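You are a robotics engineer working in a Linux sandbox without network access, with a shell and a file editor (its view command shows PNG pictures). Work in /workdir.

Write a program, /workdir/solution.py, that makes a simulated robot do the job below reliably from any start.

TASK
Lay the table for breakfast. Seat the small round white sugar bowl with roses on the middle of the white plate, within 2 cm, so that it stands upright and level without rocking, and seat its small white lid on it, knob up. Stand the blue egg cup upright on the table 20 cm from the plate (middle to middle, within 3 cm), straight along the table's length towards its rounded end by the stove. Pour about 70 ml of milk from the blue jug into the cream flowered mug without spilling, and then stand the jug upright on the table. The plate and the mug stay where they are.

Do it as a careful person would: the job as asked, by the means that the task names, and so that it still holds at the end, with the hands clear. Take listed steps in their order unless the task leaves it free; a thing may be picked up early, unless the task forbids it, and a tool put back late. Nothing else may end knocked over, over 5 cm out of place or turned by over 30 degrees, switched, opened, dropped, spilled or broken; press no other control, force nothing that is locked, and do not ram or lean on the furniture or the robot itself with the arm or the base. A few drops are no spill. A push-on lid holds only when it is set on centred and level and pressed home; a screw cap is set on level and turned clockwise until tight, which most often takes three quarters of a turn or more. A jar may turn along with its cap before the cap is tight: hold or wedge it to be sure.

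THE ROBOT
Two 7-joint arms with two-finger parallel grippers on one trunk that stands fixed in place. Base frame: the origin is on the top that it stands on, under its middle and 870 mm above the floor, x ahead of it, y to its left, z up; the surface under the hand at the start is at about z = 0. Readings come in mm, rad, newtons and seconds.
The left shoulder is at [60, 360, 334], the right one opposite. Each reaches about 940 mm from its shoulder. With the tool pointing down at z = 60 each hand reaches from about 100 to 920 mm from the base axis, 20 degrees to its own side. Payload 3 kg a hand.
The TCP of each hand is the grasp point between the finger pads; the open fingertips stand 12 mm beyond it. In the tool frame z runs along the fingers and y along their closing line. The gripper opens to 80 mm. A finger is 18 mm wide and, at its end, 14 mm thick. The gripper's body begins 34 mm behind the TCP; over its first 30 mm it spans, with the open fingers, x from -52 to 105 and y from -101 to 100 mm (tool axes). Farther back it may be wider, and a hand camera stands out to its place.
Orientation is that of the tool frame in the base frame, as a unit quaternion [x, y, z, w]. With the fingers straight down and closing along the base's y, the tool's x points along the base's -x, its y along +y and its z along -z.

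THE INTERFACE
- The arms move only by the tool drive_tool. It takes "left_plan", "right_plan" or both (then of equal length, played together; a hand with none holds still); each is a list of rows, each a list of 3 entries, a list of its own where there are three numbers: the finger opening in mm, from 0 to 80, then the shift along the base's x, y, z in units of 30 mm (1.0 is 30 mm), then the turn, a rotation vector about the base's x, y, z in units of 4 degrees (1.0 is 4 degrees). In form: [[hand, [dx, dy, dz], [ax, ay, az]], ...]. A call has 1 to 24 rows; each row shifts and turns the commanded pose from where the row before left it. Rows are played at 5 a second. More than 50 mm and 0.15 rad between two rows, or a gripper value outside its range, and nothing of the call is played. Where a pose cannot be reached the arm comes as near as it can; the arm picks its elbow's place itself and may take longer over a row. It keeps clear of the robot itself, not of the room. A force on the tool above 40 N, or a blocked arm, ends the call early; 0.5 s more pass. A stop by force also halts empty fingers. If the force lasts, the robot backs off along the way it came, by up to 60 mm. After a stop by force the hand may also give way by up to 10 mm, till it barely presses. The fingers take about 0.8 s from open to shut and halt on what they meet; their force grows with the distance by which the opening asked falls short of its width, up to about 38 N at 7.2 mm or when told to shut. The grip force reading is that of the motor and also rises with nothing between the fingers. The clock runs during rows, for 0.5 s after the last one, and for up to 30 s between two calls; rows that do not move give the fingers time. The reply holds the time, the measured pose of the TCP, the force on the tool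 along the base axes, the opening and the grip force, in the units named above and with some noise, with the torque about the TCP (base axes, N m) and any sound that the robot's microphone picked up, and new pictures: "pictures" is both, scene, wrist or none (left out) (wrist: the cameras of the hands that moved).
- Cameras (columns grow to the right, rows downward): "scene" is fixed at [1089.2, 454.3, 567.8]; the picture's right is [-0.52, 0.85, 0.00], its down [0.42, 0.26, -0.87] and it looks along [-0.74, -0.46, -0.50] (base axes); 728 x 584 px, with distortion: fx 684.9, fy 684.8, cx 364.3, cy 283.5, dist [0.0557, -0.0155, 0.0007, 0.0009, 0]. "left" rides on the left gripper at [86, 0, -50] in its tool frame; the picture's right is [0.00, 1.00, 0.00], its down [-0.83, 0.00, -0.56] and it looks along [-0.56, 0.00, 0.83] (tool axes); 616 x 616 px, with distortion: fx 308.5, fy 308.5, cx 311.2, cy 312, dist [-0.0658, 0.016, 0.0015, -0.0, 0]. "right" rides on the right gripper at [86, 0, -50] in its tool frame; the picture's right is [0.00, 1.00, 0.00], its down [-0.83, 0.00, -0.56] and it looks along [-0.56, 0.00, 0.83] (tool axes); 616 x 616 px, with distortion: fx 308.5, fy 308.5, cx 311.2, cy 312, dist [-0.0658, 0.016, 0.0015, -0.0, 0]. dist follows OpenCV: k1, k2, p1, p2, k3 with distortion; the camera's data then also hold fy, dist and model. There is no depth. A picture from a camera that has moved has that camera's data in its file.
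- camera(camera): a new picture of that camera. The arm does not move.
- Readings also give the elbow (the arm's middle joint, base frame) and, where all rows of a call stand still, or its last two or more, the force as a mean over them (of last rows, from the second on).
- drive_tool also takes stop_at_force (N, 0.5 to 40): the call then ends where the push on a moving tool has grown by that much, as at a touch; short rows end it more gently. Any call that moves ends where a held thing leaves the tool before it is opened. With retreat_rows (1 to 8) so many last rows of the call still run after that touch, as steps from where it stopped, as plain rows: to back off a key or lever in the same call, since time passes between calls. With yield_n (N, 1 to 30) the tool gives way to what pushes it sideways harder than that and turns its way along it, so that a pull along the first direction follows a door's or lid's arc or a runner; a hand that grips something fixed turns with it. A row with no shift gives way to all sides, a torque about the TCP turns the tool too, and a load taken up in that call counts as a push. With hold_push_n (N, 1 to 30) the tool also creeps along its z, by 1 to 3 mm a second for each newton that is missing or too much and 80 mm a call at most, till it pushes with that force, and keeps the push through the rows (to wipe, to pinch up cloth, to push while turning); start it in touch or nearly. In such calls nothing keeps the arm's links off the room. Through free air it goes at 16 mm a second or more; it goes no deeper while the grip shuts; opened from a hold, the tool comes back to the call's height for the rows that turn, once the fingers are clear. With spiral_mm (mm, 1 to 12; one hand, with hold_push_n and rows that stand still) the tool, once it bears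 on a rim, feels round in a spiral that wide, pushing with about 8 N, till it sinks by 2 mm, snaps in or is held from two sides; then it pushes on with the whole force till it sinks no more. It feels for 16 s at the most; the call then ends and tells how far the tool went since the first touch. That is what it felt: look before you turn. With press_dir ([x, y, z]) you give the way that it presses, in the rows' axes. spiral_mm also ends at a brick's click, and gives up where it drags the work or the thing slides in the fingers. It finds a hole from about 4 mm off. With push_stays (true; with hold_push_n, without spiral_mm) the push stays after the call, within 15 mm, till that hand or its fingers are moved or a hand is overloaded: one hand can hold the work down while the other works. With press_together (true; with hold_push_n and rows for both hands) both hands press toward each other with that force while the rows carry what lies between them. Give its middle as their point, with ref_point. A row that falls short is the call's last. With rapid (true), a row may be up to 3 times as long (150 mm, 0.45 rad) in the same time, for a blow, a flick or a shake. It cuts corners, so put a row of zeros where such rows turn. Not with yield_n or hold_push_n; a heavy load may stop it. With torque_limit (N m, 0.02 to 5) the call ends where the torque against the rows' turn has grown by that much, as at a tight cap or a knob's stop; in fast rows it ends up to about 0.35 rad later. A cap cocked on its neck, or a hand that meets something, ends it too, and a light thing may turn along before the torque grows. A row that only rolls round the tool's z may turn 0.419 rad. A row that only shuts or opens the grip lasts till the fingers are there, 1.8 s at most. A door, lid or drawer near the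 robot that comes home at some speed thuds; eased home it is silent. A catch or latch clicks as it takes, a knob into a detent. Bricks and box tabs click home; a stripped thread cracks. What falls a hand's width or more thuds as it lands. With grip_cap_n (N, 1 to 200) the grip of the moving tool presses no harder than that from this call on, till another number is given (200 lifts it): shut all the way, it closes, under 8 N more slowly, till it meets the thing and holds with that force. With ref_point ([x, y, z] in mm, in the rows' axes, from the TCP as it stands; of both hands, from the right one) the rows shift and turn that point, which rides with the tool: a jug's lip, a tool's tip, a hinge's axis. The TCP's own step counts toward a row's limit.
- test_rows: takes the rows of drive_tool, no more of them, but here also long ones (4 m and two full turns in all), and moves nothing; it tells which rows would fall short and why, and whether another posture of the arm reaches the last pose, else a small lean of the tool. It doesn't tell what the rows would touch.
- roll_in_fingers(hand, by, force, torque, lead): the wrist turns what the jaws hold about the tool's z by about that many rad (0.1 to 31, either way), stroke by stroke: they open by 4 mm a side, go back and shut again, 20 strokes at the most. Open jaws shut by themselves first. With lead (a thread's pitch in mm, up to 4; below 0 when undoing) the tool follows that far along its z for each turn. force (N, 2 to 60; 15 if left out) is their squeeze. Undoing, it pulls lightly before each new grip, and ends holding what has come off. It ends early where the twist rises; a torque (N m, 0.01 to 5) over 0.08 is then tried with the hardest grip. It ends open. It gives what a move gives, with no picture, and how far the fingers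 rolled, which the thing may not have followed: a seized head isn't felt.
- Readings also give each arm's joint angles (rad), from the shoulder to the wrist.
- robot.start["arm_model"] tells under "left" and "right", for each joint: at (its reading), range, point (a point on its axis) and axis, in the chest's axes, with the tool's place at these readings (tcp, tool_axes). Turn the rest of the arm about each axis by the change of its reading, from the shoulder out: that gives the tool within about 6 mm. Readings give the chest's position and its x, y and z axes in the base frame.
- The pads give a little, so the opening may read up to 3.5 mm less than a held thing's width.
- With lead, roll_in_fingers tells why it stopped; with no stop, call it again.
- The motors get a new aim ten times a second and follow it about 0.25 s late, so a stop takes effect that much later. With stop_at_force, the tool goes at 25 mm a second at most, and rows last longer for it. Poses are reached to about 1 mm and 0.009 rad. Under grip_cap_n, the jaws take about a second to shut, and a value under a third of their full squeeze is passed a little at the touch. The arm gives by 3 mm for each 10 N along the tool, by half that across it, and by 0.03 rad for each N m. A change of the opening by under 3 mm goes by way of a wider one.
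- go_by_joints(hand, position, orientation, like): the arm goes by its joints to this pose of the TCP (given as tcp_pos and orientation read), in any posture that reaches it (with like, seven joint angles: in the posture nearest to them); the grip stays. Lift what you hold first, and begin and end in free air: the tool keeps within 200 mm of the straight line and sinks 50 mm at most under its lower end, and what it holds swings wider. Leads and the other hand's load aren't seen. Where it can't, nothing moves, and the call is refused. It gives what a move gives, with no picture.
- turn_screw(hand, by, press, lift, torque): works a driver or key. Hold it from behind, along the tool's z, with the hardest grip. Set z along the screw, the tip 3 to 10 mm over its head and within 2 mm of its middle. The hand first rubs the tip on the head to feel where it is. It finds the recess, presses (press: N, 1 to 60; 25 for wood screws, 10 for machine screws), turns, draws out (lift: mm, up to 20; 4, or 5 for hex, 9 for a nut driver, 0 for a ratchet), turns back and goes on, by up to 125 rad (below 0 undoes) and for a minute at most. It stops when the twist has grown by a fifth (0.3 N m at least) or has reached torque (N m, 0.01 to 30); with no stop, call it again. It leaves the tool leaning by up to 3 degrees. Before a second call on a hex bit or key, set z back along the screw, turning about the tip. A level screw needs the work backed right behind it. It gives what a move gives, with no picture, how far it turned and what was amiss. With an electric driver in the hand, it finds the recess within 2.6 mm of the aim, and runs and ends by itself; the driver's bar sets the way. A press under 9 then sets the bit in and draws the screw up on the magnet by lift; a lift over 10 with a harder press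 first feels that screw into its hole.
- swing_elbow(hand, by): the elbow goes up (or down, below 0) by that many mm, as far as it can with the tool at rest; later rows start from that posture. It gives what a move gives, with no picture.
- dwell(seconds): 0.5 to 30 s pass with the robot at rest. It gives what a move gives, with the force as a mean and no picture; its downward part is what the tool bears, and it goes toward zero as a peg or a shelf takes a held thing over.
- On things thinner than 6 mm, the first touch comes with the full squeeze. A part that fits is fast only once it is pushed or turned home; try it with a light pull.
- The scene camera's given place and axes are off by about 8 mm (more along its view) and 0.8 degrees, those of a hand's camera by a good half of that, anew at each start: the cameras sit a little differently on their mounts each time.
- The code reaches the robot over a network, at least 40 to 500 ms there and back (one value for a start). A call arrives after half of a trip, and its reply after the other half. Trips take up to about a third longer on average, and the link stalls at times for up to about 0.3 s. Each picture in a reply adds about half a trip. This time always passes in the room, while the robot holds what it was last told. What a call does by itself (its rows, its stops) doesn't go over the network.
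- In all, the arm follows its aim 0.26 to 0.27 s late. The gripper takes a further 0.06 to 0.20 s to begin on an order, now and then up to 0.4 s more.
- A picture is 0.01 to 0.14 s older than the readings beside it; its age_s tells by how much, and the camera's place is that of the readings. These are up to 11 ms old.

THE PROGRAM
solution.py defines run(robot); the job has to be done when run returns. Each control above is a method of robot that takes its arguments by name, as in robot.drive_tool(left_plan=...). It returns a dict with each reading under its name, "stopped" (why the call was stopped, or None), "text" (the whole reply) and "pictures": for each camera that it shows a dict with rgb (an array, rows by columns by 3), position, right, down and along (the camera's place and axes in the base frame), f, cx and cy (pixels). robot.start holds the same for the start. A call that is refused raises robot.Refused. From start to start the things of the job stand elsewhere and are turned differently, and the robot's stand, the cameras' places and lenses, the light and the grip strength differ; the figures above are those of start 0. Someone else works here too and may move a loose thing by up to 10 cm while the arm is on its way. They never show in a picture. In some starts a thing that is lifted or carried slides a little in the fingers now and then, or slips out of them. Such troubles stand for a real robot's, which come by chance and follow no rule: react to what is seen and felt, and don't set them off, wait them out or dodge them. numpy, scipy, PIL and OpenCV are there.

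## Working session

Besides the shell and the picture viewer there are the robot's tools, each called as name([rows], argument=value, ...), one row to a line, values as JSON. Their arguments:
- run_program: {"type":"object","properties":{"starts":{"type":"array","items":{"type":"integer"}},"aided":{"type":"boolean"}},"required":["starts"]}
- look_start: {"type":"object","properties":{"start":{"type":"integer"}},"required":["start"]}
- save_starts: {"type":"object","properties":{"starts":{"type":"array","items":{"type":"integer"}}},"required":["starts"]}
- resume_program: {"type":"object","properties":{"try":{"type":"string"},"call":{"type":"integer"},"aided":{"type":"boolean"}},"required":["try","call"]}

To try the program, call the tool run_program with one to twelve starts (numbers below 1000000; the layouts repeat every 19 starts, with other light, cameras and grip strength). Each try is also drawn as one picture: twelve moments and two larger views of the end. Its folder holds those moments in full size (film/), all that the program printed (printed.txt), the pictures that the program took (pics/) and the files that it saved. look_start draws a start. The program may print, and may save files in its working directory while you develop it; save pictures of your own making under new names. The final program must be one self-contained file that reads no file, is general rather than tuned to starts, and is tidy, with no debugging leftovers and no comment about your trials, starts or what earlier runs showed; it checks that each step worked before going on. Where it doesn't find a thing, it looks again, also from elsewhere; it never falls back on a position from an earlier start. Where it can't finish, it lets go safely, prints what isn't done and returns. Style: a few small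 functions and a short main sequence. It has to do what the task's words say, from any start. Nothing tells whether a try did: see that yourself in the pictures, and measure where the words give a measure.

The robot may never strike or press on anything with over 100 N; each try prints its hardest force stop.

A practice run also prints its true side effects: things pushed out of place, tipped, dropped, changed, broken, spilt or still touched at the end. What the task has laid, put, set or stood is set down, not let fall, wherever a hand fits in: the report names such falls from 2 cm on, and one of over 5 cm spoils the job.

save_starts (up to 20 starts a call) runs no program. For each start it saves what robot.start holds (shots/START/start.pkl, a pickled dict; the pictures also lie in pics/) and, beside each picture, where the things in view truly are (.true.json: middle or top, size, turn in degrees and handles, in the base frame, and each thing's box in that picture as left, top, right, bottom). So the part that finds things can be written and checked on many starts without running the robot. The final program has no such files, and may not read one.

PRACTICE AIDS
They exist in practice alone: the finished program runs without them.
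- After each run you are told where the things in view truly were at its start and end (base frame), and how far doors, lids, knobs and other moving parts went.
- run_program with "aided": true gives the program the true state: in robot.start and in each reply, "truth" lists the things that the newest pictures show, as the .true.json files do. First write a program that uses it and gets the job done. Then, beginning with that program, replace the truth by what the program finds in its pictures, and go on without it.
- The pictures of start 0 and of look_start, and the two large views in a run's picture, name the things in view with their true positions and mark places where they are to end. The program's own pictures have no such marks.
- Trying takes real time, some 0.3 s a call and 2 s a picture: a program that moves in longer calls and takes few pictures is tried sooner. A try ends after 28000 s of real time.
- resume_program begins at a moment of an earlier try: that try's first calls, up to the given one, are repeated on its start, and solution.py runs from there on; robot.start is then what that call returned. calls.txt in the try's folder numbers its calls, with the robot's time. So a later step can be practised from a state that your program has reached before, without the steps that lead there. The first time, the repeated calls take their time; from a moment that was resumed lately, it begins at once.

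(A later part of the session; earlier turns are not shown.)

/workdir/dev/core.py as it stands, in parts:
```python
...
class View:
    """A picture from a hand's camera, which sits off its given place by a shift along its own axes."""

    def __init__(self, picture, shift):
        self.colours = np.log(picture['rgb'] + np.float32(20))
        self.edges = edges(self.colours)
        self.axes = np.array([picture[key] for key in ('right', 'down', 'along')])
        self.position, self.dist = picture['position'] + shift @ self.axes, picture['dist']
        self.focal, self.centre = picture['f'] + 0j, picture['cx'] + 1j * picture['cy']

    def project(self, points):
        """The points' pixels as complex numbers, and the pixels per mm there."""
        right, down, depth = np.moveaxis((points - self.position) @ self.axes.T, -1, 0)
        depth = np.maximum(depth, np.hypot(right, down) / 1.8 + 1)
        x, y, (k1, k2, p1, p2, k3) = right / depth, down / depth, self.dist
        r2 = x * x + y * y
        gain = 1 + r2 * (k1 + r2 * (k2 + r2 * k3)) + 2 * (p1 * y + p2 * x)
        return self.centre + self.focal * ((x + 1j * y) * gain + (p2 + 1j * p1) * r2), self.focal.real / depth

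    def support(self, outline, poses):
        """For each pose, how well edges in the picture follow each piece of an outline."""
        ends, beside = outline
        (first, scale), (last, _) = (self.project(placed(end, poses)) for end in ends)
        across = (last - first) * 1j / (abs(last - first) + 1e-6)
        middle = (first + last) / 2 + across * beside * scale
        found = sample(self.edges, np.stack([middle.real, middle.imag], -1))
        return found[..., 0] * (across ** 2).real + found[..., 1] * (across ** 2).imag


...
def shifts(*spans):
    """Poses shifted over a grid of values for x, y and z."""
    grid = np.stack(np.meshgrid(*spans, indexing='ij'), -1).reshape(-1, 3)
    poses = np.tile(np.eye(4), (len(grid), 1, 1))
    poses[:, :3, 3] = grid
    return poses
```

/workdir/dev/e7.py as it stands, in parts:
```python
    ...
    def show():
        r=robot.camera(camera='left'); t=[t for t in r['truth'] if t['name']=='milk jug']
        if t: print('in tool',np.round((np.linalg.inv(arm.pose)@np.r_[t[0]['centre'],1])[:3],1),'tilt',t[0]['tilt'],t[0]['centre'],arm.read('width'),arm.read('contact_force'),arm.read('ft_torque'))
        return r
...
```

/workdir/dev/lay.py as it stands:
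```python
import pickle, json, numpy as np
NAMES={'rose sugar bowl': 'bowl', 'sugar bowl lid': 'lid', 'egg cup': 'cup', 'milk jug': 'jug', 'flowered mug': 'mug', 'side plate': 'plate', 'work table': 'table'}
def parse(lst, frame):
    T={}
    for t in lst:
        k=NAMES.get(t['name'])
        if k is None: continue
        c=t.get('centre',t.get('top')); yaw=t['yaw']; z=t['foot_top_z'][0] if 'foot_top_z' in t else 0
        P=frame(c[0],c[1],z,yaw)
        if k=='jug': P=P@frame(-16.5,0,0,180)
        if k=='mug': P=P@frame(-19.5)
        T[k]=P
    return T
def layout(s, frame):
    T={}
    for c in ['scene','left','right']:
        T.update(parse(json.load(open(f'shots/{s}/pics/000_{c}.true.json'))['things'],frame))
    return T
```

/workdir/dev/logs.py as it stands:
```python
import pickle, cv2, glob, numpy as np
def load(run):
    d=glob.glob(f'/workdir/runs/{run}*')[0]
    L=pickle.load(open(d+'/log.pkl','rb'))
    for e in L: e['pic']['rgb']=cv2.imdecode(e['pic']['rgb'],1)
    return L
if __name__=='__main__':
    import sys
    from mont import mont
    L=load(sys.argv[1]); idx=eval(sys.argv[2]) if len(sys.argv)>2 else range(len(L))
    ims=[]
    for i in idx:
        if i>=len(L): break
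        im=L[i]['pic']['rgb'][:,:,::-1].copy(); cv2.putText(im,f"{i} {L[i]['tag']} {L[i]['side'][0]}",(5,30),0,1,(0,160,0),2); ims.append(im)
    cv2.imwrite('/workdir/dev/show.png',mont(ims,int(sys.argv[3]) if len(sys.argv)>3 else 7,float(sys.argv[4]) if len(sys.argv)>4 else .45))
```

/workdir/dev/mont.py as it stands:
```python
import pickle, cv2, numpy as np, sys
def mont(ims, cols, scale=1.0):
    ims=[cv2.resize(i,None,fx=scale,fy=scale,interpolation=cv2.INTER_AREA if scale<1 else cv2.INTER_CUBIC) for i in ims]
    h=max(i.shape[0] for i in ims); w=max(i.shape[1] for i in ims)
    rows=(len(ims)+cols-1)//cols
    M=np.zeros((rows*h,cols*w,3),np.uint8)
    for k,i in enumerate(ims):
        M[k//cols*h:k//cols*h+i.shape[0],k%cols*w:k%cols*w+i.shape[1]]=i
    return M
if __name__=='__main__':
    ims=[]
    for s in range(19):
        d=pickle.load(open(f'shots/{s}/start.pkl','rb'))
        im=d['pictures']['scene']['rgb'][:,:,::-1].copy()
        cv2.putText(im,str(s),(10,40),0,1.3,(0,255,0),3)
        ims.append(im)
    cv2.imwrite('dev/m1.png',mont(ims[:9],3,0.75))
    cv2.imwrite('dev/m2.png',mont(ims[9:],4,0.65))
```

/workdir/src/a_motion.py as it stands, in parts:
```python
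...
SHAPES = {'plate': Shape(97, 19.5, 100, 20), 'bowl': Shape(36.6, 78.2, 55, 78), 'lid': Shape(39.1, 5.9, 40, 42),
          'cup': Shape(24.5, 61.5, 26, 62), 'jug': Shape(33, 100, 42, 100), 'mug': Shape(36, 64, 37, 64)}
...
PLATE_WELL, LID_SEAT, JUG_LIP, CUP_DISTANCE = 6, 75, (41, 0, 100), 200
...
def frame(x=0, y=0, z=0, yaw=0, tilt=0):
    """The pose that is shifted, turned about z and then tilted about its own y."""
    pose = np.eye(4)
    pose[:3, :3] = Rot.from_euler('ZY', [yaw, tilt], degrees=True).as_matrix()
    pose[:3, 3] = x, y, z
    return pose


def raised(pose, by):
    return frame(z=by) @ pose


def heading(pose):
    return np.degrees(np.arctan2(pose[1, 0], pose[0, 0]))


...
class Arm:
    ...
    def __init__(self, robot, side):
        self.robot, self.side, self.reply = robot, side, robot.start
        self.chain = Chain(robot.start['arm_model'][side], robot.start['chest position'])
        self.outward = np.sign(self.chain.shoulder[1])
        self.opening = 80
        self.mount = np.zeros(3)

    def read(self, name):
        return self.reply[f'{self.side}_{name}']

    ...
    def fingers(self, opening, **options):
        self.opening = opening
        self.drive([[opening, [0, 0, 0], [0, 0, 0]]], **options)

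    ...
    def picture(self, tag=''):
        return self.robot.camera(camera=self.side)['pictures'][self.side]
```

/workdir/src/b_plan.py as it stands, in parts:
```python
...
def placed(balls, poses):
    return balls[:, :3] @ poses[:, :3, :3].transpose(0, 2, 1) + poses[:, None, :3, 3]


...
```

```bash
cd /workdir; cat > src/c_see.py <<'E'
def circle(radius, z, spout=0):
    angles = np.linspace(-np.pi, np.pi, 121)
    radius = radius + spout * np.exp(-(angles / 0.345) ** 2)
    return np.c_[radius * np.cos(angles), radius * np.sin(angles), z + 0 * angles]


def handle(corners, radius, sides=(1,)):
    return [([(side * x, 0, z) for x, z in corners], beside) for side in sides for beside in (radius, -radius)]


def outline(*lines):
    """Cut lines (corners, how far beside them their edge shows) into short pieces: both ends and that distance."""
    pieces = []
    for corners, beside in lines:
        marks = np.r_[0, np.cumsum(np.linalg.norm(np.diff(corners, axis=0), axis=1))]
        cuts = np.linspace(0, marks[-1], int(marks[-1] / 3) + 2)
        points = np.transpose([np.interp(cuts, marks, axis) for axis in np.transpose(corners)])
        pieces += [(first, last, beside) for first, last in zip(points, points[1:])]
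    return [np.array(part) for part in zip(*pieces)]


BOWL_BODY = [(circle(28, 23), 21), *handle([(40, 75), (46, 75), (44, 50), (51, 31)], 2.6, (1, -1))]
OUTLINES = {
    'plate': outline((circle(99.9, 19.3), 0)),
    'bowl': outline(*[(circle(37.4, 78.7), 0)] * 2, *BOWL_BODY),
    'covered bowl': outline(*[(circle(40, 80), 0)] * 2, *BOWL_BODY),
    'lid': outline((circle(40, 5), 0)),
    'cup': outline(*[(circle(23, 61.7), 0)] * 2, (circle(8.8, 42.7), 15), (circle(20.5, 0), 0)),
    'mug': outline(*[(circle(32.9, 62.3), 0)] * 2, (circle(34.4, 7), 0),
                   *handle([(38, 52), (54, 52), (65, 46), (68, 33), (62, 19), (49, 12)], 5.6)),
    'jug': outline(*[(circle(29.5, 100, spout=8), 0)] * 2, (circle(8, 34), 29),
                   *handle([(36, 85), (49, 88), (63, 82), (72, 65), (67, 47), (53, 31), (41, 27)], 6, (-1,)))}
# The edges of the open finger pads, in the tool frame.
PADS = outline(*[([(x, side * y, z) for x, y, z in line], 0) for side in (1, -1) for line in (
    [(8.8, 42, 10.2), (8.8, 48, 10.2)], [(8.8, 49.5, 8), (8.8, 49.5, -4.5)], [(8.8, 41, -4.9), (8.8, 49, -4.9)],
    [(7, 48.5, -4.9), (-7, 48.5, -4.9)], [(-8.8, 41, -4.9), (-8.8, 47.5, -4.9)])])


def edges(colours):
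    """The edges in a picture: their strength, at twice the angle of the direction across them."""
    colours = cv2.GaussianBlur(colours, (0, 0), 0.8)
    slopes = (cv2.Sobel(colours, -1, 1, 0) + 1j * cv2.Sobel(colours, -1, 0, 1)) / 8
    doubled = 2.5 * (slopes ** 2).mean(2) / ((abs(slopes) ** 2).mean(2) + 1e-4) ** 0.8
    return np.dstack([doubled.real, doubled.imag]).astype(np.float32)


def sample(image, pixels, border=cv2.BORDER_CONSTANT):
    """The image at a table of pixels, given as complex numbers."""
    return cv2.remap(image, np.float32(pixels.real), np.float32(pixels.imag), cv2.INTER_LINEAR, borderMode=border)


def grid(*spans):
    return np.stack(np.meshgrid(*spans, indexing='ij'), -1)


def shifted(pose, reach, step):
    """The pose shifted over a grid that reaches so far along x, y and z."""
    offsets = grid(*(step * np.arange(-int(far / step), int(far / step) + 1) for far in reach)).reshape(-1, 3)
    poses = np.tile(pose, (len(offsets), 1, 1))
    poses[:, :3, 3] += offsets
    return poses


class View:
    """A picture from a hand's camera, which sits off its given place by a shift along its own axes."""

    def __init__(self, picture, shift):
        self.colours = np.log(picture['rgb'] + np.float32(20))
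        self.edges = edges(self.colours)
        self.white = np.percentile(self.colours[:400], 80, axis=(0, 1))
        self.axes = np.array([picture[key] for key in ('right', 'down', 'along')])
        self.position, self.dist = picture['position'] + shift @ self.axes, picture['dist']
        self.focal, self.centre = picture['f'], complex(picture['cx'] - 0.5, picture['cy'] - 0.5)

    def project(self, points):
        """The points' pixels as complex numbers, and the pixels per mm there."""
        right, down, depth = np.moveaxis((points - self.position) @ self.axes.T, -1, 0)
        depth = np.maximum(depth, np.hypot(right, down) / 1.8 + 1)
        x, y, (k1, k2, p1, p2, k3) = right / depth, down / depth, self.dist
        r2 = x * x + y * y
        gain = 1 + r2 * (k1 + r2 * (k2 + r2 * k3)) + 2 * (p1 * y + p2 * x)
        return self.centre + self.focal * ((x + 1j * y) * gain + complex(p2, p1) * r2), self.focal / depth

    def shows(self, points):
        """Whether the points lie in the picture, ahead of the fingers."""
        pixels = self.project(points)[0]
        return (0 < pixels.real) & (pixels.real < self.colours.shape[1]) & (0 < pixels.imag) & (pixels.imag < 430)

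    def shades(self, points):
        """The logarithms of the colours at a table of points, against the white of the table."""
        return sample(self.colours, self.project(points)[0], cv2.BORDER_REPLICATE) - np.float32(self.white)

    def support(self, pieces, poses):
        """How well the picture's edges follow an outline in each of the poses."""
        if len(poses) > 4000:
            return np.concatenate([self.support(pieces, part) for part in np.array_split(poses, 2)])
        (first, scale), (last, _) = (self.project(placed(ends, poses)) for ends in pieces[:2])
        across = 1j * (last - first) / (abs(last - first) + 1e-6)
        found = sample(self.edges, (first + last) / 2 + across * pieces[2] * scale)
        return (found[..., 0] * (across ** 2).real + found[..., 1] * (across ** 2).imag).mean(1)

    def fit(self, pieces, pose, reach):
        """Shift the pose to where the outline fits best, and tell how well it fits."""
        step = 1.5 / self.project(pose[:3, 3])[1]
        for reach, step in ((reach, step), (np.minimum(reach, step), step / 4)):
            poses = shifted(pose, reach, step)
            scores = self.support(pieces, poses)
            pose = poses[scores.argmax()]
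        return pose, scores.max()


def camera_shift(shots):
    """How a camera sits off its given place, from where the open finger pads show in pictures (with the tool's poses)."""
    views, shift = [(View(picture, np.zeros(3)), tool) for picture, tool in shots], np.zeros(3)
    for reach, step in ((16, 0.7), (1, 0.15)):
        trials = shift + shifted(frame(), [reach] * 3, step)[:, :3, 3] * (1, 1, 1.6)
        scores = 0
        for view, tool in views:
            poses = np.tile(tool, (len(trials), 1, 1))
            poses[:, :3, 3] -= trials @ view.axes
            scores += view.support(PADS, poses)
        shift = trials[scores.argmax()]
    return shift


def locate(views, kind, guess, reach, turn):
    """The pose near a guess that fits the views best, and how well it fits the two clearest of them."""
    pieces, poses = OUTLINES[kind], [guess] * len(views)
    for reach, turn in ((reach, turn), (np.minimum(reach, 3), min(turn, 6)), (np.minimum(reach, 1), 0)):
        poses, scores = zip(*(view.fit(pieces, pose, reach) for view, pose in zip(views, poses)))
        turns = np.array([frame(yaw=yaw) for yaw in np.linspace(-turn, turn, 1 + min(4 * turn, 120))])
        best = sum(view.support(pieces, pose @ turns) for view, pose in zip(views, poses)).argmax()
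        poses = [pose @ turns[best] for pose in poses]
    return np.average(poses, 0, np.maximum(scores, 0.01) ** 2), np.mean(sorted(scores)[-2:])


def rim_spots(views, kind):
    """The likeliest places on the table for a thing, going by its rim alone."""
    radius, _, height = abs(OUTLINES[kind][0][0])
    cells = grid(np.arange(-140, 720, 2), np.arange(-900, 900, 2), [height])[:, :, 0]
    around = (grid(*[np.arange(-52, 53)] * 2) @ (2j, 2))
    ring = np.exp(-((abs(around) - radius) / 2) ** 2)
    ring = ring / ring.sum() * np.exp(2j * np.angle(around))
    votes = []
    for view in views:
        found = edges(view.shades(cells)) * view.shows(cells)[..., None]
        vote = cv2.filter2D(found[..., 0], -1, ring.real) + cv2.filter2D(found[..., 1], -1, ring.imag)
        votes.append(cv2.dilate(vote, np.ones((5, 5))))
    total = cv2.GaussianBlur(np.sort(votes, axis=0)[-3:].sum(0), (0, 0), 1.5)
    peaks = total == cv2.dilate(total, np.ones((25, 25)))
    return list(cells[peaks][np.argsort(-total[peaks])[:5], :2])


def looks_like(views, kind, pose):
    """Whether the colours suit: the jug and the egg cup are blue, and open things are dark inside."""
    radius, _, height = abs(OUTLINES[kind][0][0])
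    body = placed(np.concatenate([circle(radius * 0.8, height * share) for share in (0.2, 0.5, 0.8)]), pose[None])
    mouth = placed(np.concatenate([circle(radius * share, height) for share in (0.2, 0.5, 0.7)]), pose[None])
    blue = np.mean([view.shades(body) @ (-1, 0, 1) > 0.4 for view in views])
    dark = np.median([np.percentile(view.shades(mouth)[..., 1], 20) for view in views])
    return blue, dark
E
cat > dev/see_test.py <<'E'
import sys,glob,pickle,json,time; sys.path.insert(0,'dev')
exec(open('src/a_motion.py').read()+open('src/b_plan.py').read()+open('src/c_see.py').read())
from logs import load
from lay import parse
np.set_printoptions(precision=1,suppress=True,linewidth=200)
def surveys(L):
    out=[];i=0
    while i<len(L)-5:
        if all(e['tag']=='' for e in L[i:i+6]): out.append(L[i:i+6]); i+=6
        else: i+=1
    return out
def truth(E):
    T={}
    for e in E: T.update(parse(e['pic']['truth'],frame))
    return T
def cal(L): return {s:camera_shift([(e['pic'],e['pose']) for e in L[:6] if e['side']==s]) for s in ('left','right')}
if __name__=='__main__':
  for run in sys.argv[1:]:
    L=load(run); t=time.time(); S=cal(L); print(run,S,round(time.time()-t,1)); SV=surveys(L)
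    for E in [SV[0],SV[-1]][:1+(run[-2:] not in('36',))]:
        T=truth(E); T.pop('table'); V=[View(e['pic'],S[e['side']]) for e in E]; t=time.time()
        for kind in OUTLINES:
            out=[]
            for xy in rim_spots(V,kind)+([T['plate'][:2,3]] if 'bowl' in kind and 0 else []):
                g=frame(*xy,6*(kind!='plate' and np.hypot(*(xy-T['plate'][:2,3]))<50)); W=[v for v in V if v.shows(g[:3,3]+(0,0,50))]
                if not W: continue
                P,s=locate(W,kind,g,(8,8,0),180 if kind not in('plate','lid','cup') else 0)
                near=min(T,key=lambda k:np.hypot(*(P-T[k])[:2,3])+(k!=kind.split()[-1])*8); d=np.hypot(*(P-T[near])[:2,3]); b,k=looks_like(W,kind,P)
                ok=near==kind.split()[-1] and d<15
                dy=(heading(P)-heading(T[near])+90)%180-90 if 'bowl' in kind else (heading(P)-heading(T[near])+180)%360-180
                out.append((s,f"{'*' if ok else near if d<50 else '-'} {s:.2f} b{b:.2f} k{k:.2f}"+(f" d{d:.1f}"+(f" y{dy:.0f}" if kind not in('plate','lid','cup') else '') if ok else '')))
            print(f'  {kind:12s}',' | '.join(o for s,o in sorted(out)[::-1][:3]))
        print('  ',round(time.time()-t,1),'s')
E
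(python dev/see_test.py 021_start33 021_start36 > /tmp/a.txt & python dev/see_test.py 021_start21 021_start23 > /tmp/b.txt; wait); cat /tmp/a.txt /tmp/b.txt
```

```text
021_start33 {'left': array([ 1.4, -1.1,  2.9]), 'right': array([ 3.5,  2.6, -2.7])} 6.7
  plate        * 0.86 b0.00 k-0.02 d2.3 | - 0.38 b0.00 k-0.05 | - 0.30 b0.00 k-0.14
  bowl         * 0.55 b0.00 k-0.89 d1.6 y1 | jug 0.40 b0.32 k-1.14 | mug 0.40 b0.00 k-0.89
  covered bowl * 0.41 b0.00 k-0.73 d12.2 y-26 | jug 0.38 b0.31 k-1.14 | - 0.35 b0.00 k-1.22
  lid          bowl 0.98 b0.00 k-0.79 | mug 0.79 b0.00 k-0.85 | - 0.65 b0.54 k-1.13
  cup          * 0.98 b0.18 k-1.06 d0.7 | mug 0.63 b0.00 k-0.96 | jug 0.50 b0.33 k-1.26
  mug          * 0.93 b0.00 k-0.93 d2.6 y0 | bowl 0.82 b0.00 k-0.81 | jug 0.47 b0.54 k-1.15
  jug          * 0.97 b0.72 k-1.71 d1.6 y0 | bowl 0.65 b0.00 k-0.81 | mug 0.60 b0.00 k-0.79
   12.5 s
  plate        * 0.85 b0.00 k-0.24 d2.4 | - 0.36 b0.00 k-0.05 | - 0.34 b0.15 k-0.46
  bowl         jug 0.43 b0.49 k-1.13 | mug 0.38 b0.00 k-0.35 | - 0.33 b0.00 k-1.20
  covered bowl jug 0.42 b0.39 k-1.05 | - 0.35 b0.00 k-1.21 | - 0.35 b0.00 k-0.06
  lid          jug 0.82 b0.47 k-1.21 | jug 0.75 b0.45 k-0.79 | mug 0.67 b0.00 k-0.35
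  cup          * 0.90 b0.26 k-1.36 d2.4 | jug 0.61 b0.64 k-1.09 | mug 0.47 b0.00 k-0.36
  mug          * 0.74 b0.00 k-0.37 d2.4 y0 | jug 0.69 b0.56 k-0.98 | - 0.40 b0.00 k-1.30
  jug          * 1.00 b0.54 k-1.10 d0.9 y0 | mug 0.47 b0.00 k-0.32 | mug 0.46 b0.00 k-0.32
   12.2 s
021_start36 {'left': array([-4. , -2.2, -9.8]), 'right': array([-0.1, -5.4, -9.6])} 6.5
  plate        * 0.99 b0.00 k-0.04 d2.1 | - 0.37 b0.00 k-0.11 | - 0.29 b0.00 k-0.26
  bowl         * 0.67 b0.00 k-1.05 d2.5 y0 | jug 0.59 b0.29 k-1.27 | mug 0.40 b0.00 k-0.79
  covered bowl jug 0.58 b0.28 k-1.19 | * 0.51 b0.00 k-1.05 d3.1 y-0 | mug 0.35 b0.00 k-0.79
  lid          jug 0.83 b0.38 k-1.13 | mug 0.79 b0.00 k-0.80 | - 0.57 b0.00 k-0.10
  cup          * 0.81 b0.22 k-0.75 d0.3 | mug 0.55 b0.00 k-0.94 | bowl 0.45 b0.00 k-1.08
  mug          * 0.92 b0.00 k-0.83 d1.5 y0 | jug 0.79 b0.28 k-1.25 | bowl 0.45 b0.00 k-1.09
  jug          * 1.02 b0.30 k-1.30 d4.9 y0 | mug 0.69 b0.00 k-0.84 | - 0.38 b0.00 k-1.04
   10.6 s
021_start21 {'left': array([0.1, 3.1, 1.1]), 'right': array([-7.5, -1.9,  5.4])} 6.8
  plate        * 0.86 b0.00 k-0.01 d0.8 | - 0.33 b0.00 k-0.30 | - 0.31 b0.00 k-0.07
  bowl         * 0.63 b0.00 k-1.13 d1.7 y70 | jug 0.43 b0.65 k-1.77 | mug 0.42 b0.00 k-0.96
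  covered bowl bowl 0.44 b0.00 k-1.04 | jug 0.44 b0.55 k-1.75 | mug 0.36 b0.00 k-0.97
  lid          mug 0.81 b0.00 k-0.91 | bowl 0.72 b0.00 k-1.05 | jug 0.67 b0.52 k-1.32
  cup          * 0.93 b0.31 k-0.77 d0.5 | mug 0.55 b0.00 k-1.08 | bowl 0.46 b0.00 k-1.21
  mug          * 1.00 b0.00 k-0.94 d1.5 y-2 | jug 0.79 b0.56 k-1.85 | bowl 0.52 b0.00 k-1.13
  jug          * 1.16 b0.74 k-1.81 d4.2 y-0 | mug 0.73 b0.00 k-0.96 | bowl 0.60 b0.00 k-1.09
   11.4 s
  plate        * 0.85 b0.00 k-0.20 d0.7 | - 0.35 b0.00 k-0.22 | - 0.33 b0.00 k-0.30
  bowl         - 0.43 b0.00 k-0.50 | * 0.41 b0.00 k-0.18 d1.5 y-1 | mug 0.39 b0.00 k-0.55
  covered bowl * 0.47 b0.00 k-0.19 d5.1 y-0 | - 0.43 b0.00 k-0.50 | jug 0.34 b0.37 k-1.14
  lid          mug 0.80 b0.00 k-0.30 | jug 0.70 b0.60 k-1.32 | - 0.57 b0.00 k-0.17
  cup          * 0.80 b0.28 k-0.99 d0.5 | mug 0.53 b0.00 k-0.25 | jug 0.39 b0.77 k-2.00
  mug          * 0.89 b0.00 k-0.57 d1.3 y-2 | jug 0.62 b0.63 k-1.85 | jug 0.42 b0.70 k-1.45
  jug          * 0.97 b0.81 k-1.82 d4.4 y0 | mug 0.61 b0.00 k-0.43 | - 0.45 b0.37 k-0.89
   10.8 s
021_start23 {'left': array([-3.9,  1.8, -3.8]), 'right': array([ 0.7,  0.8, -3.4])} 6.7
  plate        * 0.83 b0.00 k-0.02 d0.6 | - 0.37 b0.00 k-0.42 | - 0.31 b0.00 k-0.15
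  bowl         * 0.66 b0.00 k-1.05 d2.2 y-1 | jug 0.46 b0.37 k-1.48 | jug 0.45 b0.49 k-1.70
  covered bowl * 0.47 b0.00 k-1.06 d3.7 y-78 | jug 0.45 b0.42 k-1.49 | mug 0.40 b0.00 k-0.98
  lid          mug 0.83 b0.00 k-0.92 | - 0.77 b0.49 k-1.78 | bowl 0.71 b0.00 k-1.00
  cup          * 0.91 b0.22 k-0.80 d2.8 | mug 0.53 b0.00 k-1.12 | bowl 0.44 b0.00 k-1.13
  mug          * 0.87 b0.00 k-0.98 d2.6 y1 | jug 0.84 b0.46 k-1.75 | bowl 0.53 b0.00 k-1.08
  jug          * 1.04 b0.64 k-1.74 d3.9 y0 | mug 0.71 b0.00 k-0.90 | - 0.53 b0.29 k-1.53
   10.2 s
  plate        * 0.77 b0.00 k-0.20 d0.5 | - 0.34 b0.17 k-0.83 | - 0.30 b0.00 k-0.14
  bowl         jug 0.47 b0.52 k-1.27 | mug 0.41 b0.00 k-0.50 | - 0.37 b0.00 k-0.15
  covered bowl * 0.42 b0.00 k-0.19 d0.7 y-5 | - 0.40 b0.00 k-0.15 | mug 0.38 b0.00 k-0.50
  lid          jug 0.87 b0.43 k-1.09 | mug 0.64 b0.00 k-0.38 | cup 0.40 b0.04 k-0.68
  cup          * 0.87 b0.16 k-1.13 d0.7 | jug 0.57 b0.62 k-1.14 | - 0.46 b0.29 k-0.96
  mug          jug 0.91 b0.64 k-1.22 | * 0.72 b0.00 k-0.60 d2.5 y2 | - 0.39 b0.00 k-1.47
  jug          * 1.14 b0.61 k-1.27 d1.2 y-0 | mug 0.58 b0.00 k-0.61 | - 0.38 b0.00 k-1.24
   11.3 s
```

```bash
cd /workdir; cat > dev/v5.py <<'E'
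import sys; sys.path.insert(0,'dev')
from see_test import *
from mont import mont
def draw(pic,v,O,P,k,half=None,dots=True):
    (f,sc),(l,_)=(v.project(placed(e,P[None])) for e in O[:2]); m=((f+l)/2+(l-f)*1j/abs(l-f)*O[2]*sc)[0]
    c=(m.real.min()+m.real.max())/2+1j*(m.imag.min()+m.imag.max())/2
    half=half or max(np.ptp(m.real),np.ptp(m.imag))*.7; z=k/half/2
    im=cv2.warpAffine(pic['rgb'][:,:,::-1],np.array([[z,0,z*(half-c.real)],[0,z,z*(half-c.imag)]]),(k,k),flags=cv2.INTER_CUBIC)
    if dots:
      for p in (m-c+half*(1+1j))[::2]*z: cv2.circle(im,(int(round(p.real)),int(round(p.imag))),1,(0,200,0),-1)
    return im
if __name__=='__main__':
  S=pickle.load(open('dev/shifts.pkl','rb')); ims=[]
  for run,which,kind in [('021_start33',-1,'covered bowl'),('021_start23',-1,'covered bowl'),('021_start21',0,'bowl'),('021_start23',0,'lid'),('021_start21',0,'lid')]:
    E=surveys(load(run))[which]; T=truth(E); P=T[kind.split()[-1]]; row=[]
    for e in E:
        v=View(e['pic'],S[run,e['side']])
        if v.shows(P[:3,3]+(0,0,40)): row.append(draw(e['pic'],v,OUTLINES[kind],P,240,dots=len(row)==0))
    ims+=(row+[row[0]*0]*5)[:5]
  cv2.imwrite('dev/show.png',mont(ims,5,1))
E
python dev/v5.py
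```

```text
(no output)
```

View /workdir/dev/show.png

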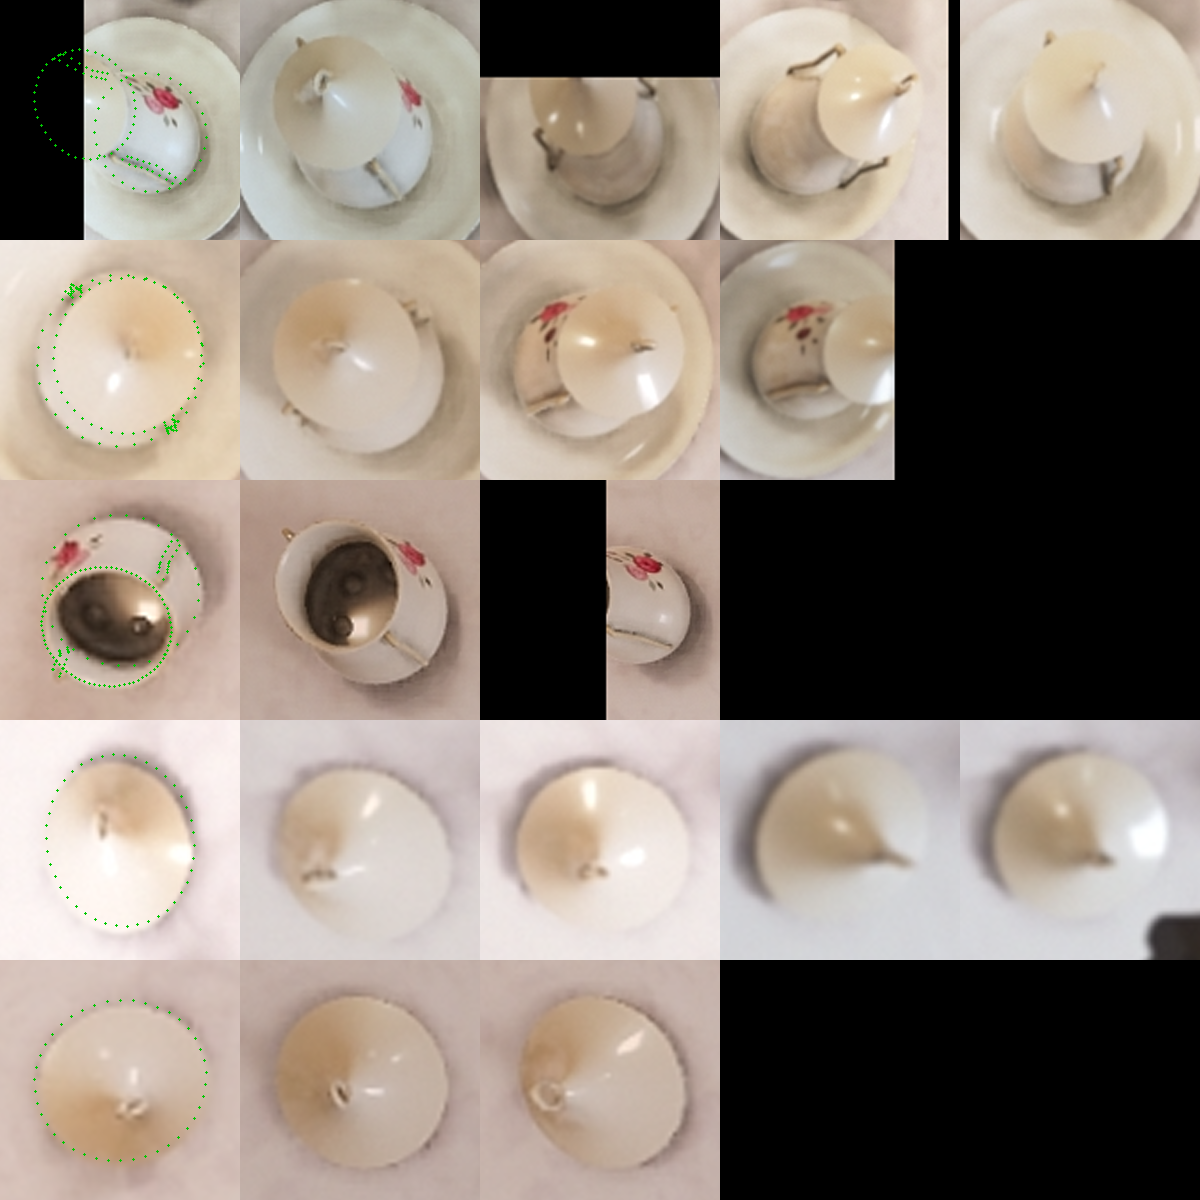

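```bash
cd /workdir; python - <<'E'
s=open('src/c_see.py').read()
a=s.index('def edges'); b=s.index('def sample')
s=s[:a]+'''def edges(colours):
    """The edges in a picture, by brightness and tint: their strength, at twice the angle of the direction across them."""
    colours = cv2.GaussianBlur(colours + TINT * (colours - colours.mean(2, keepdims=True)), (0, 0), BLUR)
    slopes = (cv2.Sobel(colours, -1, 1, 0) + 1j * cv2.Sobel(colours, -1, 0, 1)) / 8 / FAINT
    doubled = (slopes ** 2).mean(2) / ((abs(slopes) ** 2).mean(2) + 1) ** POWER
    return np.dstack([doubled.real, doubled.imag]).astype(np.float32)


TINT, BLUR, FAINT, POWER = 2, 0.8, 0.01, 0.95


'''+s[b:]
s=s.replace("circle(28, 23), 21","circle(26, 25), 21.5")
open('src/c_see.py','w').write(s)
E
cat > dev/tune.py <<'E'
import sys; sys.path.insert(0,'dev')
import see_test as st
from see_test import *
RUNS=['019_start7']+[f'021_start{s}' for s in (33,36,21,29,23,25)]
S=pickle.load(open('dev/shifts.pkl','rb')); D=[]; C=[]
for run in RUNS:
    L=load(run); SV=surveys(L)
    for E in [SV[0],SV[-1]][:1+(run[-2:] not in('36','29'))]: D.append((run,E))
    C+=[(run,e) for e in L[:32] if e['tag'] in SHAPES]
rng=np.random.default_rng(0)
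for cfg in eval(sys.argv[1]):
    st.TINT,st.BLUR,st.FAINT,st.POWER=cfg; res={}; yaw=[]; false=[]
    for run,E in D:
        T=truth(E); T.pop('table'); V=[View(e['pic'],S[run,e['side']]) for e in E]
        cov=T['lid'][2,3]>50
        for kind in ('covered bowl',) if cov else ('bowl','lid'):
            P=T[kind.split()[-1]]; W=[v for v in V if v.shows(P[:3,3]+(0,0,50))]
            Q,s=locate(W,kind,frame(*P[:3,3]),(8,8,0),0 if kind=='lid' else 90); res.setdefault(kind,[]).append(s)
            if kind!='lid': yaw.append(round((heading(Q)-heading(P)+90)%180-90))
        if not cov:
          for xy in [xy for xy in rim_spots(V,'lid') if min(np.hypot(*(xy-p[:2,3])) for p in T.values())>70][:2]:
            g=frame(*xy); W=[v for v in V if v.shows(g[:3,3])]
            if W: false.append(locate(W,'lid',g,(8,8,0),0)[1])
    err={}
    for run,e in C:
        T=parse(e['pic']['truth'],frame); k=e['tag']
        if k not in T or (k=='bowl' and 50<T.get('lid',np.eye(4))[2,3]<90): continue
        v=View(e['pic'],S[run,e['side']]); Q,s=v.fit(OUTLINES[k],T[k],(8,8,0)); err.setdefault(k,[]).append((np.hypot(*(Q-T[k])[:2,3]),s))
    np.set_printoptions(precision=2)
    print(cfg,{k:(round(min(v),2),round(np.mean(v),2)) for k,v in res.items()},'false lid',np.sort(false)[-3:],'yaw',yaw)
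    print('    close err mean/max, min score',' '.join(f"{k} {np.mean(v,0)[0]:.1f}/{np.max(v,0)[0]:.1f} {np.min(v,0)[1]:.2f}" for k,v in err.items()),flush=True)
E
(python dev/tune.py "[(0,.8,.01,.8),(0,.8,.01,1),(2,.8,.01,1),(2,.8,.015,.9)]" > /tmp/a.txt & python dev/tune.py "[(4,1,.015,1),(0,.8,.005,1),(2,1.1,.006,1),(1.5,.8,.008,.93)]" > /tmp/b.txt; wait); cat /tmp/a.txt /tmp/b.txt | sed 's/np.float64//g'
```

```text
(0, 0.8, 0.01, 0.8) {'bowl': ((1.34), (1.6)), 'lid': ((0.85), (1.26)), 'covered bowl': ((1.03), (1.1))} false lid [1.4  1.45 1.95] yaw [3, 1, 0, 1, 0, 70, -2, -2, -1, -4, 2, 4]
    close err mean/max, min score bowl 1.4/2.7 0.40 plate 1.4/2.6 0.54 lid 0.9/1.5 1.30 cup 0.9/2.4 2.03 jug 2.4/4.3 2.37 mug 0.9/1.0 1.28
(0, 0.8, 0.01, 1) {'bowl': ((0.63), (0.68)), 'lid': ((0.6), (0.73)), 'covered bowl': ((0.52), (0.54))} false lid [0.31 0.38] yaw [3, 1, 0, 1, -2, -62, 6, 0, -2, -5, 2, -2]
    close err mean/max, min score bowl 1.4/2.7 0.17 plate 1.5/3.2 0.36 lid 0.9/1.7 0.66 cup 0.8/2.2 0.75 jug 2.1/3.2 0.76 mug 0.8/1.0 0.51
(2, 0.8, 0.01, 1) {'bowl': ((0.69), (0.72)), 'lid': ((0.77), (0.85)), 'covered bowl': ((0.53), (0.59))} false lid [0.39] yaw [3, 1, 2, 0, -1, -62, 5, 1, 0, 0, 0, 0]
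    close err mean/max, min score bowl 1.6/4.8 0.20 plate 1.5/2.9 0.40 lid 0.9/1.7 0.74 cup 0.9/1.7 0.76 jug 2.3/3.7 0.77 mug 1.0/1.3 0.55
(2, 0.8, 0.015, 0.9) {'bowl': ((0.9), (0.99)), 'lid': ((0.84), (1.01)), 'covered bowl': ((0.65), (0.74))} false lid [0.57 0.74 1.13] yaw [3, 0, 2, 0, 0, -62, -2, 0, 0, 0, 0, 0]
    close err mean/max, min score bowl 1.5/4.8 0.26 plate 1.4/2.6 0.47 lid 0.9/1.3 0.90 cup 0.8/2.2 1.22 jug 2.4/4.3 1.30 mug 0.9/1.0 0.76
(4, 1, 0.015, 1) {'bowl': ((0.67), (0.7)), 'lid': ((0.73), (0.83)), 'covered bowl': ((0.51), (0.57))} false lid [0.38] yaw [3, 0, 0, 0, -1, -62, -2, 1, 1, 0, 0, 0]
    close err mean/max, min score bowl 1.5/4.8 0.19 plate 1.5/2.9 0.38 lid 0.9/1.7 0.71 cup 0.9/1.7 0.76 jug 2.2/3.3 0.79 mug 1.1/1.3 0.55
(0, 0.8, 0.005, 1) {'bowl': ((0.68), (0.72)), 'lid': ((0.74), (0.82)), 'covered bowl': ((0.54), (0.6))} false lid [0.41] yaw [3, 26, 0, 1, -2, -63, 5, 0, 0, -5, 0, -1]
    close err mean/max, min score bowl 1.6/6.8 0.19 plate 1.7/3.2 0.43 lid 0.9/1.7 0.76 cup 0.8/1.9 0.76 jug 2.1/3.5 0.76 mug 0.9/1.3 0.54
(2, 1.1, 0.006, 1) {'bowl': ((0.69), (0.73)), 'lid': ((0.83), (0.89)), 'covered bowl': ((0.55), (0.62))} false lid [0.42] yaw [7, 0, 0, 0, -2, -62, 5, 1, 1, 0, -1, -1]
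    close err mean/max, min score bowl 1.6/5.1 0.21 plate 1.4/2.9 0.43 lid 0.9/1.7 0.78 cup 0.9/1.7 0.77 jug 2.3/3.3 0.79 mug 1.2/1.5 0.59
(1.5, 0.8, 0.008, 0.93) {'bowl': ((0.93), (1.0)), 'lid': ((0.97), (1.09)), 'covered bowl': ((0.69), (0.78))} false lid [0.48 0.55 1.08] yaw [3, 1, 2, 0, -2, -62, 5, 1, 0, 0, 0, 0]
    close err mean/max, min score bowl 1.5/4.8 0.27 plate 1.5/2.6 0.53 lid 0.9/1.5 0.98 cup 0.8/2.2 1.15 jug 2.3/4.0 1.21 mug 0.9/1.0 0.76
```

```bash
cd /workdir; python - <<'E'
s=open('src/c_see.py').read()
a=s.index('def edges'); b=s.index('def sample')
s=s[:a]+'''def edges(colours):
    """The edges of brightness and tint in a picture, as vectors at twice their angle: of length 1 unless faint."""
    colours = cv2.GaussianBlur(3 * colours - 2 * colours.mean(2, keepdims=True), (0, 0), 0.9)
    slopes = cv2.Sobel(colours, -1, 1, 0) + 1j * cv2.Sobel(colours, -1, 0, 1)
    doubled = (slopes ** 2).mean(2) / ((abs(slopes) ** 2).mean(2) + 0.075 ** 2)
    return np.dstack([doubled.real, doubled.imag]).astype(np.float32)


'''+s[b:]
a=s.index('def looks_like')
s=s[:a]+'''def colours_suit(views, kind, pose):
    """The jug and the egg cup are blue and nothing else is; the open bowl is dark inside and the lid is not."""
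    radius, _, height = abs(OUTLINES[kind][0][0])
    body = placed(np.concatenate([circle(radius * 0.8, height * share) for share in (0.2, 0.5, 0.8)]), pose[None])
    mouth = placed(np.concatenate([circle(radius * share, height) for share in (0.2, 0.5, 0.7)]), pose[None])
    blue = np.mean([view.shades(body) @ (-1, 0, 1) > 0.4 for view in views])
    dark = np.median([np.percentile(view.shades(mouth)[..., 1], 20) for view in views]) < -0.55
    if kind in ('jug', 'cup'):
        return blue > 0.07
    return blue < 0.15 and dark == {'bowl': True, 'covered bowl': False, 'lid': False}.get(kind, dark)


def sightings(views, kind, plate):
    """The places where a kind of thing may stand, on the table or on the plate, each with how well it fits."""
    middle = [] if plate is None else [plate[:2, 3]]
    for spot in rim_spots(views, kind) + middle * ('bowl' in kind):
        guess = frame(*spot, PLATE_WELL * any(np.hypot(*(spot - at)) < 70 for at in middle))
        seen_in = [view for view in views if view.shows(raised(guess, 50)[:3, 3])]
        if len(seen_in) > 1:
            pose, score = locate(seen_in, kind, guess, (8, 8, 0), TURNS.get(kind, 0))
            if score > 0.45 and colours_suit(seen_in, kind, pose):
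                yield score, kind, pose


def find_things(views):
    """The poses of the things that the views show, by name."""
    things = {}
    for kinds in (['plate'], [kind for kind in OUTLINES if kind != 'plate']):
        found = [sighting for kind in kinds for sighting in sightings(views, kind, things.get('plate'))]
        for _, kind, pose in sorted(found, key=lambda sighting: -sighting[0]):
            names = {'bowl': pose, 'lid': raised(pose, LID_SEAT)} if kind == 'covered bowl' else {kind: pose}
            taken = [other for name, other in things.items() if name != 'plate']
            if not names.keys() & things.keys() and all(np.hypot(*(pose - other)[:2, 3]) > 55 for other in taken):
                things.update(names)
    return things


def find_square_end(views):
    """The table's square end, where its whole width stops along one line: the way out over it, and how far it is."""
    best = (0.3, None)
    for view, yaw in product(views, [side + off for side in (90, -90) for off in range(-20, 21)]):
        way = frame(yaw=yaw)[:3, 0]
        outward = np.arange(250, 1000, 3)
        points = (330, 0, 0) + grid(outward, np.arange(-150, 151, 15)) @ [way, np.cross(way, (0, 0, 1))]
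        light = np.clip(view.shades(points).mean(2), -0.8, -0.2)
        drop = (light[:-2] - light[2:] + light[:-2] - np.roll(light, -10, 0)[:-2]) * view.shows(points)[2:]
        steps = np.sort(drop, axis=1)[:, :-2].mean(1)
        if steps.max() > best[0]:
            best = steps.max(), (way[:2], outward[steps.argmax() + 1] + 330 * way[0])
    return best[1]
'''
s=s.replace("# The edges of the open finger","TURNS = {'bowl': 90, 'covered bowl': 90, 'mug': 180, 'jug': 180}\n# The edges of the open finger")
open('src/c_see.py','w').write(s)
s=open('dev/see_test.py').read()
s=s[:s.index("if __name__")]+'''if __name__=='__main__':
  _s=sightings; ALL=[]
  def sightings(*a):
      r=list(_s(*a)); ALL.extend(r); return r
  for run in sys.argv[1:]:
    L=load(run); S=cal(L); SV=surveys(L); print(run,S['left'],S['right'])
    for E in [SV[0],SV[-1]][:len(SV)]:
        T=truth(E); tab=T.pop('table'); V=[View(e['pic'],S[e['side']]) for e in E]; t=time.time(); ALL.clear(); F=find_things(V); out=[]
        for k in T:
            if k not in F: out.append(f'{k} MISSING'); continue
            d=np.linalg.norm((F[k]-T[k])[:3,3]); m=180 if k=='bowl' else 360; dy=(heading(F[k])-heading(T[k])+m/2)%m-m/2
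            s=max([s for s,kk,P in ALL if P is F[k]]+[0]); f=max([s for s,kk,P in ALL if kk.split()[-1]==k and np.hypot(*(P-T[k])[:2,3])>30]+[0])
            out.append(f"{k} {s:.2f}/{f:.2f} d{d:.0f}"+(' WRONG' if d>10 else '')+(f' y{dy:.0f}' if k in TURNS else ''))
        end=find_square_end(V); sg=-np.sign(tab[0,0])
        print('  ',' | '.join(sorted(out)),'| end',end and (round(np.degrees(np.arctan2(end[0][1]*sg,end[0][0]))),round(end[1]-sg*tab[1,3])),round(time.time()-t),'s',flush=True)
'''
open('dev/see_test.py','w').write(s)
E
(python dev/see_test.py 021_start33 021_start36 019_start7 021_start25 > /tmp/a.txt 2>&1 & python dev/see_test.py 021_start21 021_start23 021_start29 > /tmp/b.txt 2>&1; wait); cat /tmp/a.txt /tmp/b.txt
```

```text
021_start33 [ 1.4 -1.5  2.5] [ 3.5  2.6 -3. ]
   bowl 0.72/0.55 d3 y2 | cup 0.86/0.47 d1 | jug 0.70/0.00 d4 y1 | lid 0.89/0.00 d3 | mug 0.87/0.68 d3 y-0 | plate 0.94/0.00 d3 | end (91, 629) 15 s
   bowl MISSING | cup 0.80/0.58 d2 | jug 0.83/0.48 d1 y1 | lid 0.86/0.86 d312 WRONG | mug MISSING | plate 0.93/0.00 d4 | end (91, 629) 14 s
021_start36 [-3.7 -2.2 -9.8] [-0.4 -5.6 -9.6]
   bowl 0.73/0.53 d2 y-2 | cup 0.79/0.60 d0 | jug 0.80/0.00 d5 y0 | lid 0.86/0.62 d2 | mug 0.85/0.46 d1 y-1 | plate 0.96/0.45 d2 | end (91, 628) 12 s
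   bowl 0.53/0.55 d2 y-57 | cup 0.85/0.55 d1 | jug 0.79/0.00 d6 y-2 | lid 0.88/0.60 d2 | mug 0.88/0.00 d2 y-1 | plate 0.95/0.00 d2 | end (90, 637) 12 s
019_start7 [ 1.1 -0.5 -7.4] [-3.8  2.9  4.7]
   bowl 0.74/0.53 d2 y2 | cup 0.77/0.71 d3 | jug 0.90/0.00 d3 y-0 | lid 0.78/0.00 d3 | mug 0.85/0.58 d5 y-3 | plate 0.92/0.00 d1 | end (90, 643) 13 s
   bowl MISSING | cup 0.85/0.77 d3 | jug 0.87/0.00 d2 y1 | lid 0.89/0.89 d269 WRONG | mug MISSING | plate 0.92/0.00 d1 | end (90, 643) 15 s
021_start25 [ 1.2  1.6 -7.2] [ 3.1 -1.2 -4.2]
   bowl MISSING | cup 0.86/0.53 d1 | jug 0.85/0.00 d4 y0 | lid 0.92/0.92 d210 WRONG | mug 0.84/0.55 d2 y-1 | plate 0.81/0.00 d2 | end (90, 639) 12 s
   bowl 0.62/0.56 d1 y-1 | cup 0.85/0.66 d2 | jug 0.88/0.00 d4 y-1 | lid 0.00/0.00 d1 | mug 0.82/0.46 d3 y-1 | plate 0.88/0.00 d2 | end (90, 639) 12 s
021_start21 [0.5 2.9 0.9] [-7.7 -2.1  5.1]
   bowl 0.71/0.55 d1 y-62 | cup 0.77/0.48 d1 | jug 0.87/0.00 d4 y-0 | lid 0.92/0.54 d2 | mug 0.85/0.00 d1 y-2 | plate 0.95/0.00 d1 | end (90, 632) 16 s
   bowl 0.62/0.52 d7 y5 | cup 0.74/0.00 d0 | jug 0.72/0.48 d4 y-0 | lid 0.00/0.82 d2 | mug 0.83/0.00 d0 y-2 | plate 0.94/0.00 d1 | end (90, 632) 13 s
021_start23 [-3.7  1.8 -4.1] [ 0.1  1.  -3.1]
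   bowl 0.73/0.56 d2 y0 | cup 0.83/0.52 d3 | jug 0.76/0.54 d5 y2 | lid 0.77/0.00 d2 | mug 0.80/0.50 d3 y2 | plate 0.95/0.46 d0 | end (91, 632) 12 s
   bowl 0.56/0.54 d1 y-4 | cup 0.83/0.58 d1 | jug 0.85/0.00 d3 y-0 | lid 0.00/0.75 d1 | mug 0.78/0.49 d2 y1 | plate 0.93/0.46 d0 | end (91, 632) 13 s
021_start29 [6.1 4.7 0.2] [ 3.1  1.6 -7.4]
   bowl 0.74/0.51 d1 y1 | cup 0.82/0.66 d1 | jug 0.86/0.00 d2 y-0 | lid 0.91/0.53 d2 | mug 0.75/0.46 d1 y2 | plate 0.95/0.00 d1 | end (90, 635) 13 s
   bowl 0.57/0.50 d1 y-2 | cup 0.82/0.00 d2 | jug 0.55/0.00 d40 WRONG y118 | lid 0.00/0.00 d2 | mug 0.78/0.00 d1 y0 | plate 0.92/0.00 d1 | end (90, 635) 14 s
```

```bash
cd /workdir; cat > dev/t5.py <<'E'
import sys; sys.path.insert(0,'dev')
from see_test import *
S=pickle.load(open('dev/shifts.pkl','rb')); np.set_printoptions(precision=2)
for run in sys.argv[1:]:
    L=load(run); SV=surveys(L)
    for E in [SV[0],SV[-1]]:
        T=truth(E); T.pop('table'); V=[View(e['pic'],S[run,e['side']]) for e in E]; cov=T['lid'][2,3]>50; out=[]
        for kind in ['covered bowl'] if cov else ['bowl','lid']:
            P=T[kind.split()[-1]]; radius,_,height=abs(OUTLINES[kind][0][0]); W=[v for v in V if v.shows(raised(P,50)[:3,3])]
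            mouth = placed(np.concatenate([circle(radius * share, height) for share in (0.2, 0.5, 0.7)]), P[None])
            out.append(f"{kind} {np.sort([np.percentile(v.shades(mouth)[..., 1], 20) for v in W])}")
        P=T['jug']; W=[v for v in V if v.shows(raised(P,50)[:3,3])]; Q,_=locate(W,'jug',P,(8,8,0),10); out.append(f"jug err {(np.linalg.inv(P)@Q)[:2,3].round(1)}")
        for s,k,P in sightings(V,'cup',None):
            n=min(T,key=lambda n:np.hypot(*(P-T[n])[:2,3]))
            if s>.55: out.append(f"cup {s:.2f}@{n}+{np.hypot(*(P-T[n])[:2,3]):.0f}")
        print(run[-2:],' | '.join(out))
E
(python dev/t5.py 021_start33 021_start36 019_start7 > /tmp/a.txt 2>&1 & python dev/t5.py 021_start21 021_start23 021_start29 021_start25 > /tmp/b.txt 2>&1; wait); cat /tmp/a.txt /tmp/b.txt
```

```text
33 bowl [-0.95 -0.87 -0.81] | lid [-0.39 -0.24 -0.15 -0.03] | jug err [ 1.3 -4.5] | cup 0.86@cup+1
33 covered bowl [-0.42 -0.2  -0.12 -0.09 -0.02] | jug err [-0.2  0.5] | cup 0.80@cup+2 | cup 0.58@jug+3
36 bowl [-1.13 -1.06 -1.06 -1.03] | lid [-0.47 -0.42 -0.39 -0.17] | jug err [ 3.9 -2.5] | cup 0.79@cup+1 | cup 0.60@jug+8
36 bowl [-1.18 -1.07 -1.06 -1.06] | lid [-0.47 -0.42 -0.3  -0.21] | jug err [ 5.6 -1.5] | cup 0.85@cup+1 | cup 0.55@jug+11
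t7 bowl [-0.93 -0.88 -0.82] | lid [-0.2  -0.18] | jug err [ 1.8 -1.6] | cup 0.71@jug+8 | cup 0.77@cup+4
t7 covered bowl [-0.52 -0.41 -0.15 -0.11] | jug err [ 0.7 -1.9] | cup 0.85@cup+4 | cup 0.77@jug+3
21 bowl [-1.15 -1.13] | lid [-0.19 -0.14 -0.07] | jug err [3.1 2.5] | cup 0.77@cup+1
21 covered bowl [-0.21 -0.19 -0.09] | jug err [2.3 2.8] | cup 0.74@cup+0
23 bowl [-1.15 -1.05 -1.04 -1.04] | lid [-0.32 -0.29 -0.26 -0.2  -0.1 ] | jug err [2.9 1.7] | cup 0.83@cup+3
23 covered bowl [-0.23 -0.19 -0.18 -0.14] | jug err [ 0.4 -0.3] | cup 0.83@cup+1 | cup 0.58@jug+3
29 bowl [-1.28 -1.19 -1.18 -0.97] | lid [-0.41 -0.33 -0.25 -0.06] | jug err [ 2.  -1.1] | cup 0.82@cup+1 | cup 0.65@jug+17
29 covered bowl [-0.34 -0.29 -0.23 -0.14 -0.08] | jug err [ 1.9 17.6] | cup 0.82@cup+1
25 bowl [-0.99 -0.56 -0.56] | lid [-0.12 -0.09 -0.08 -0.03] | jug err [ 3.8 -1.4] | cup 0.86@cup+2
25 covered bowl [-0.08 -0.07 -0.05 -0.03 -0.03] | jug err [ 3.7 -2.8] | cup 0.85@cup+2 | cup 0.66@jug+20
```

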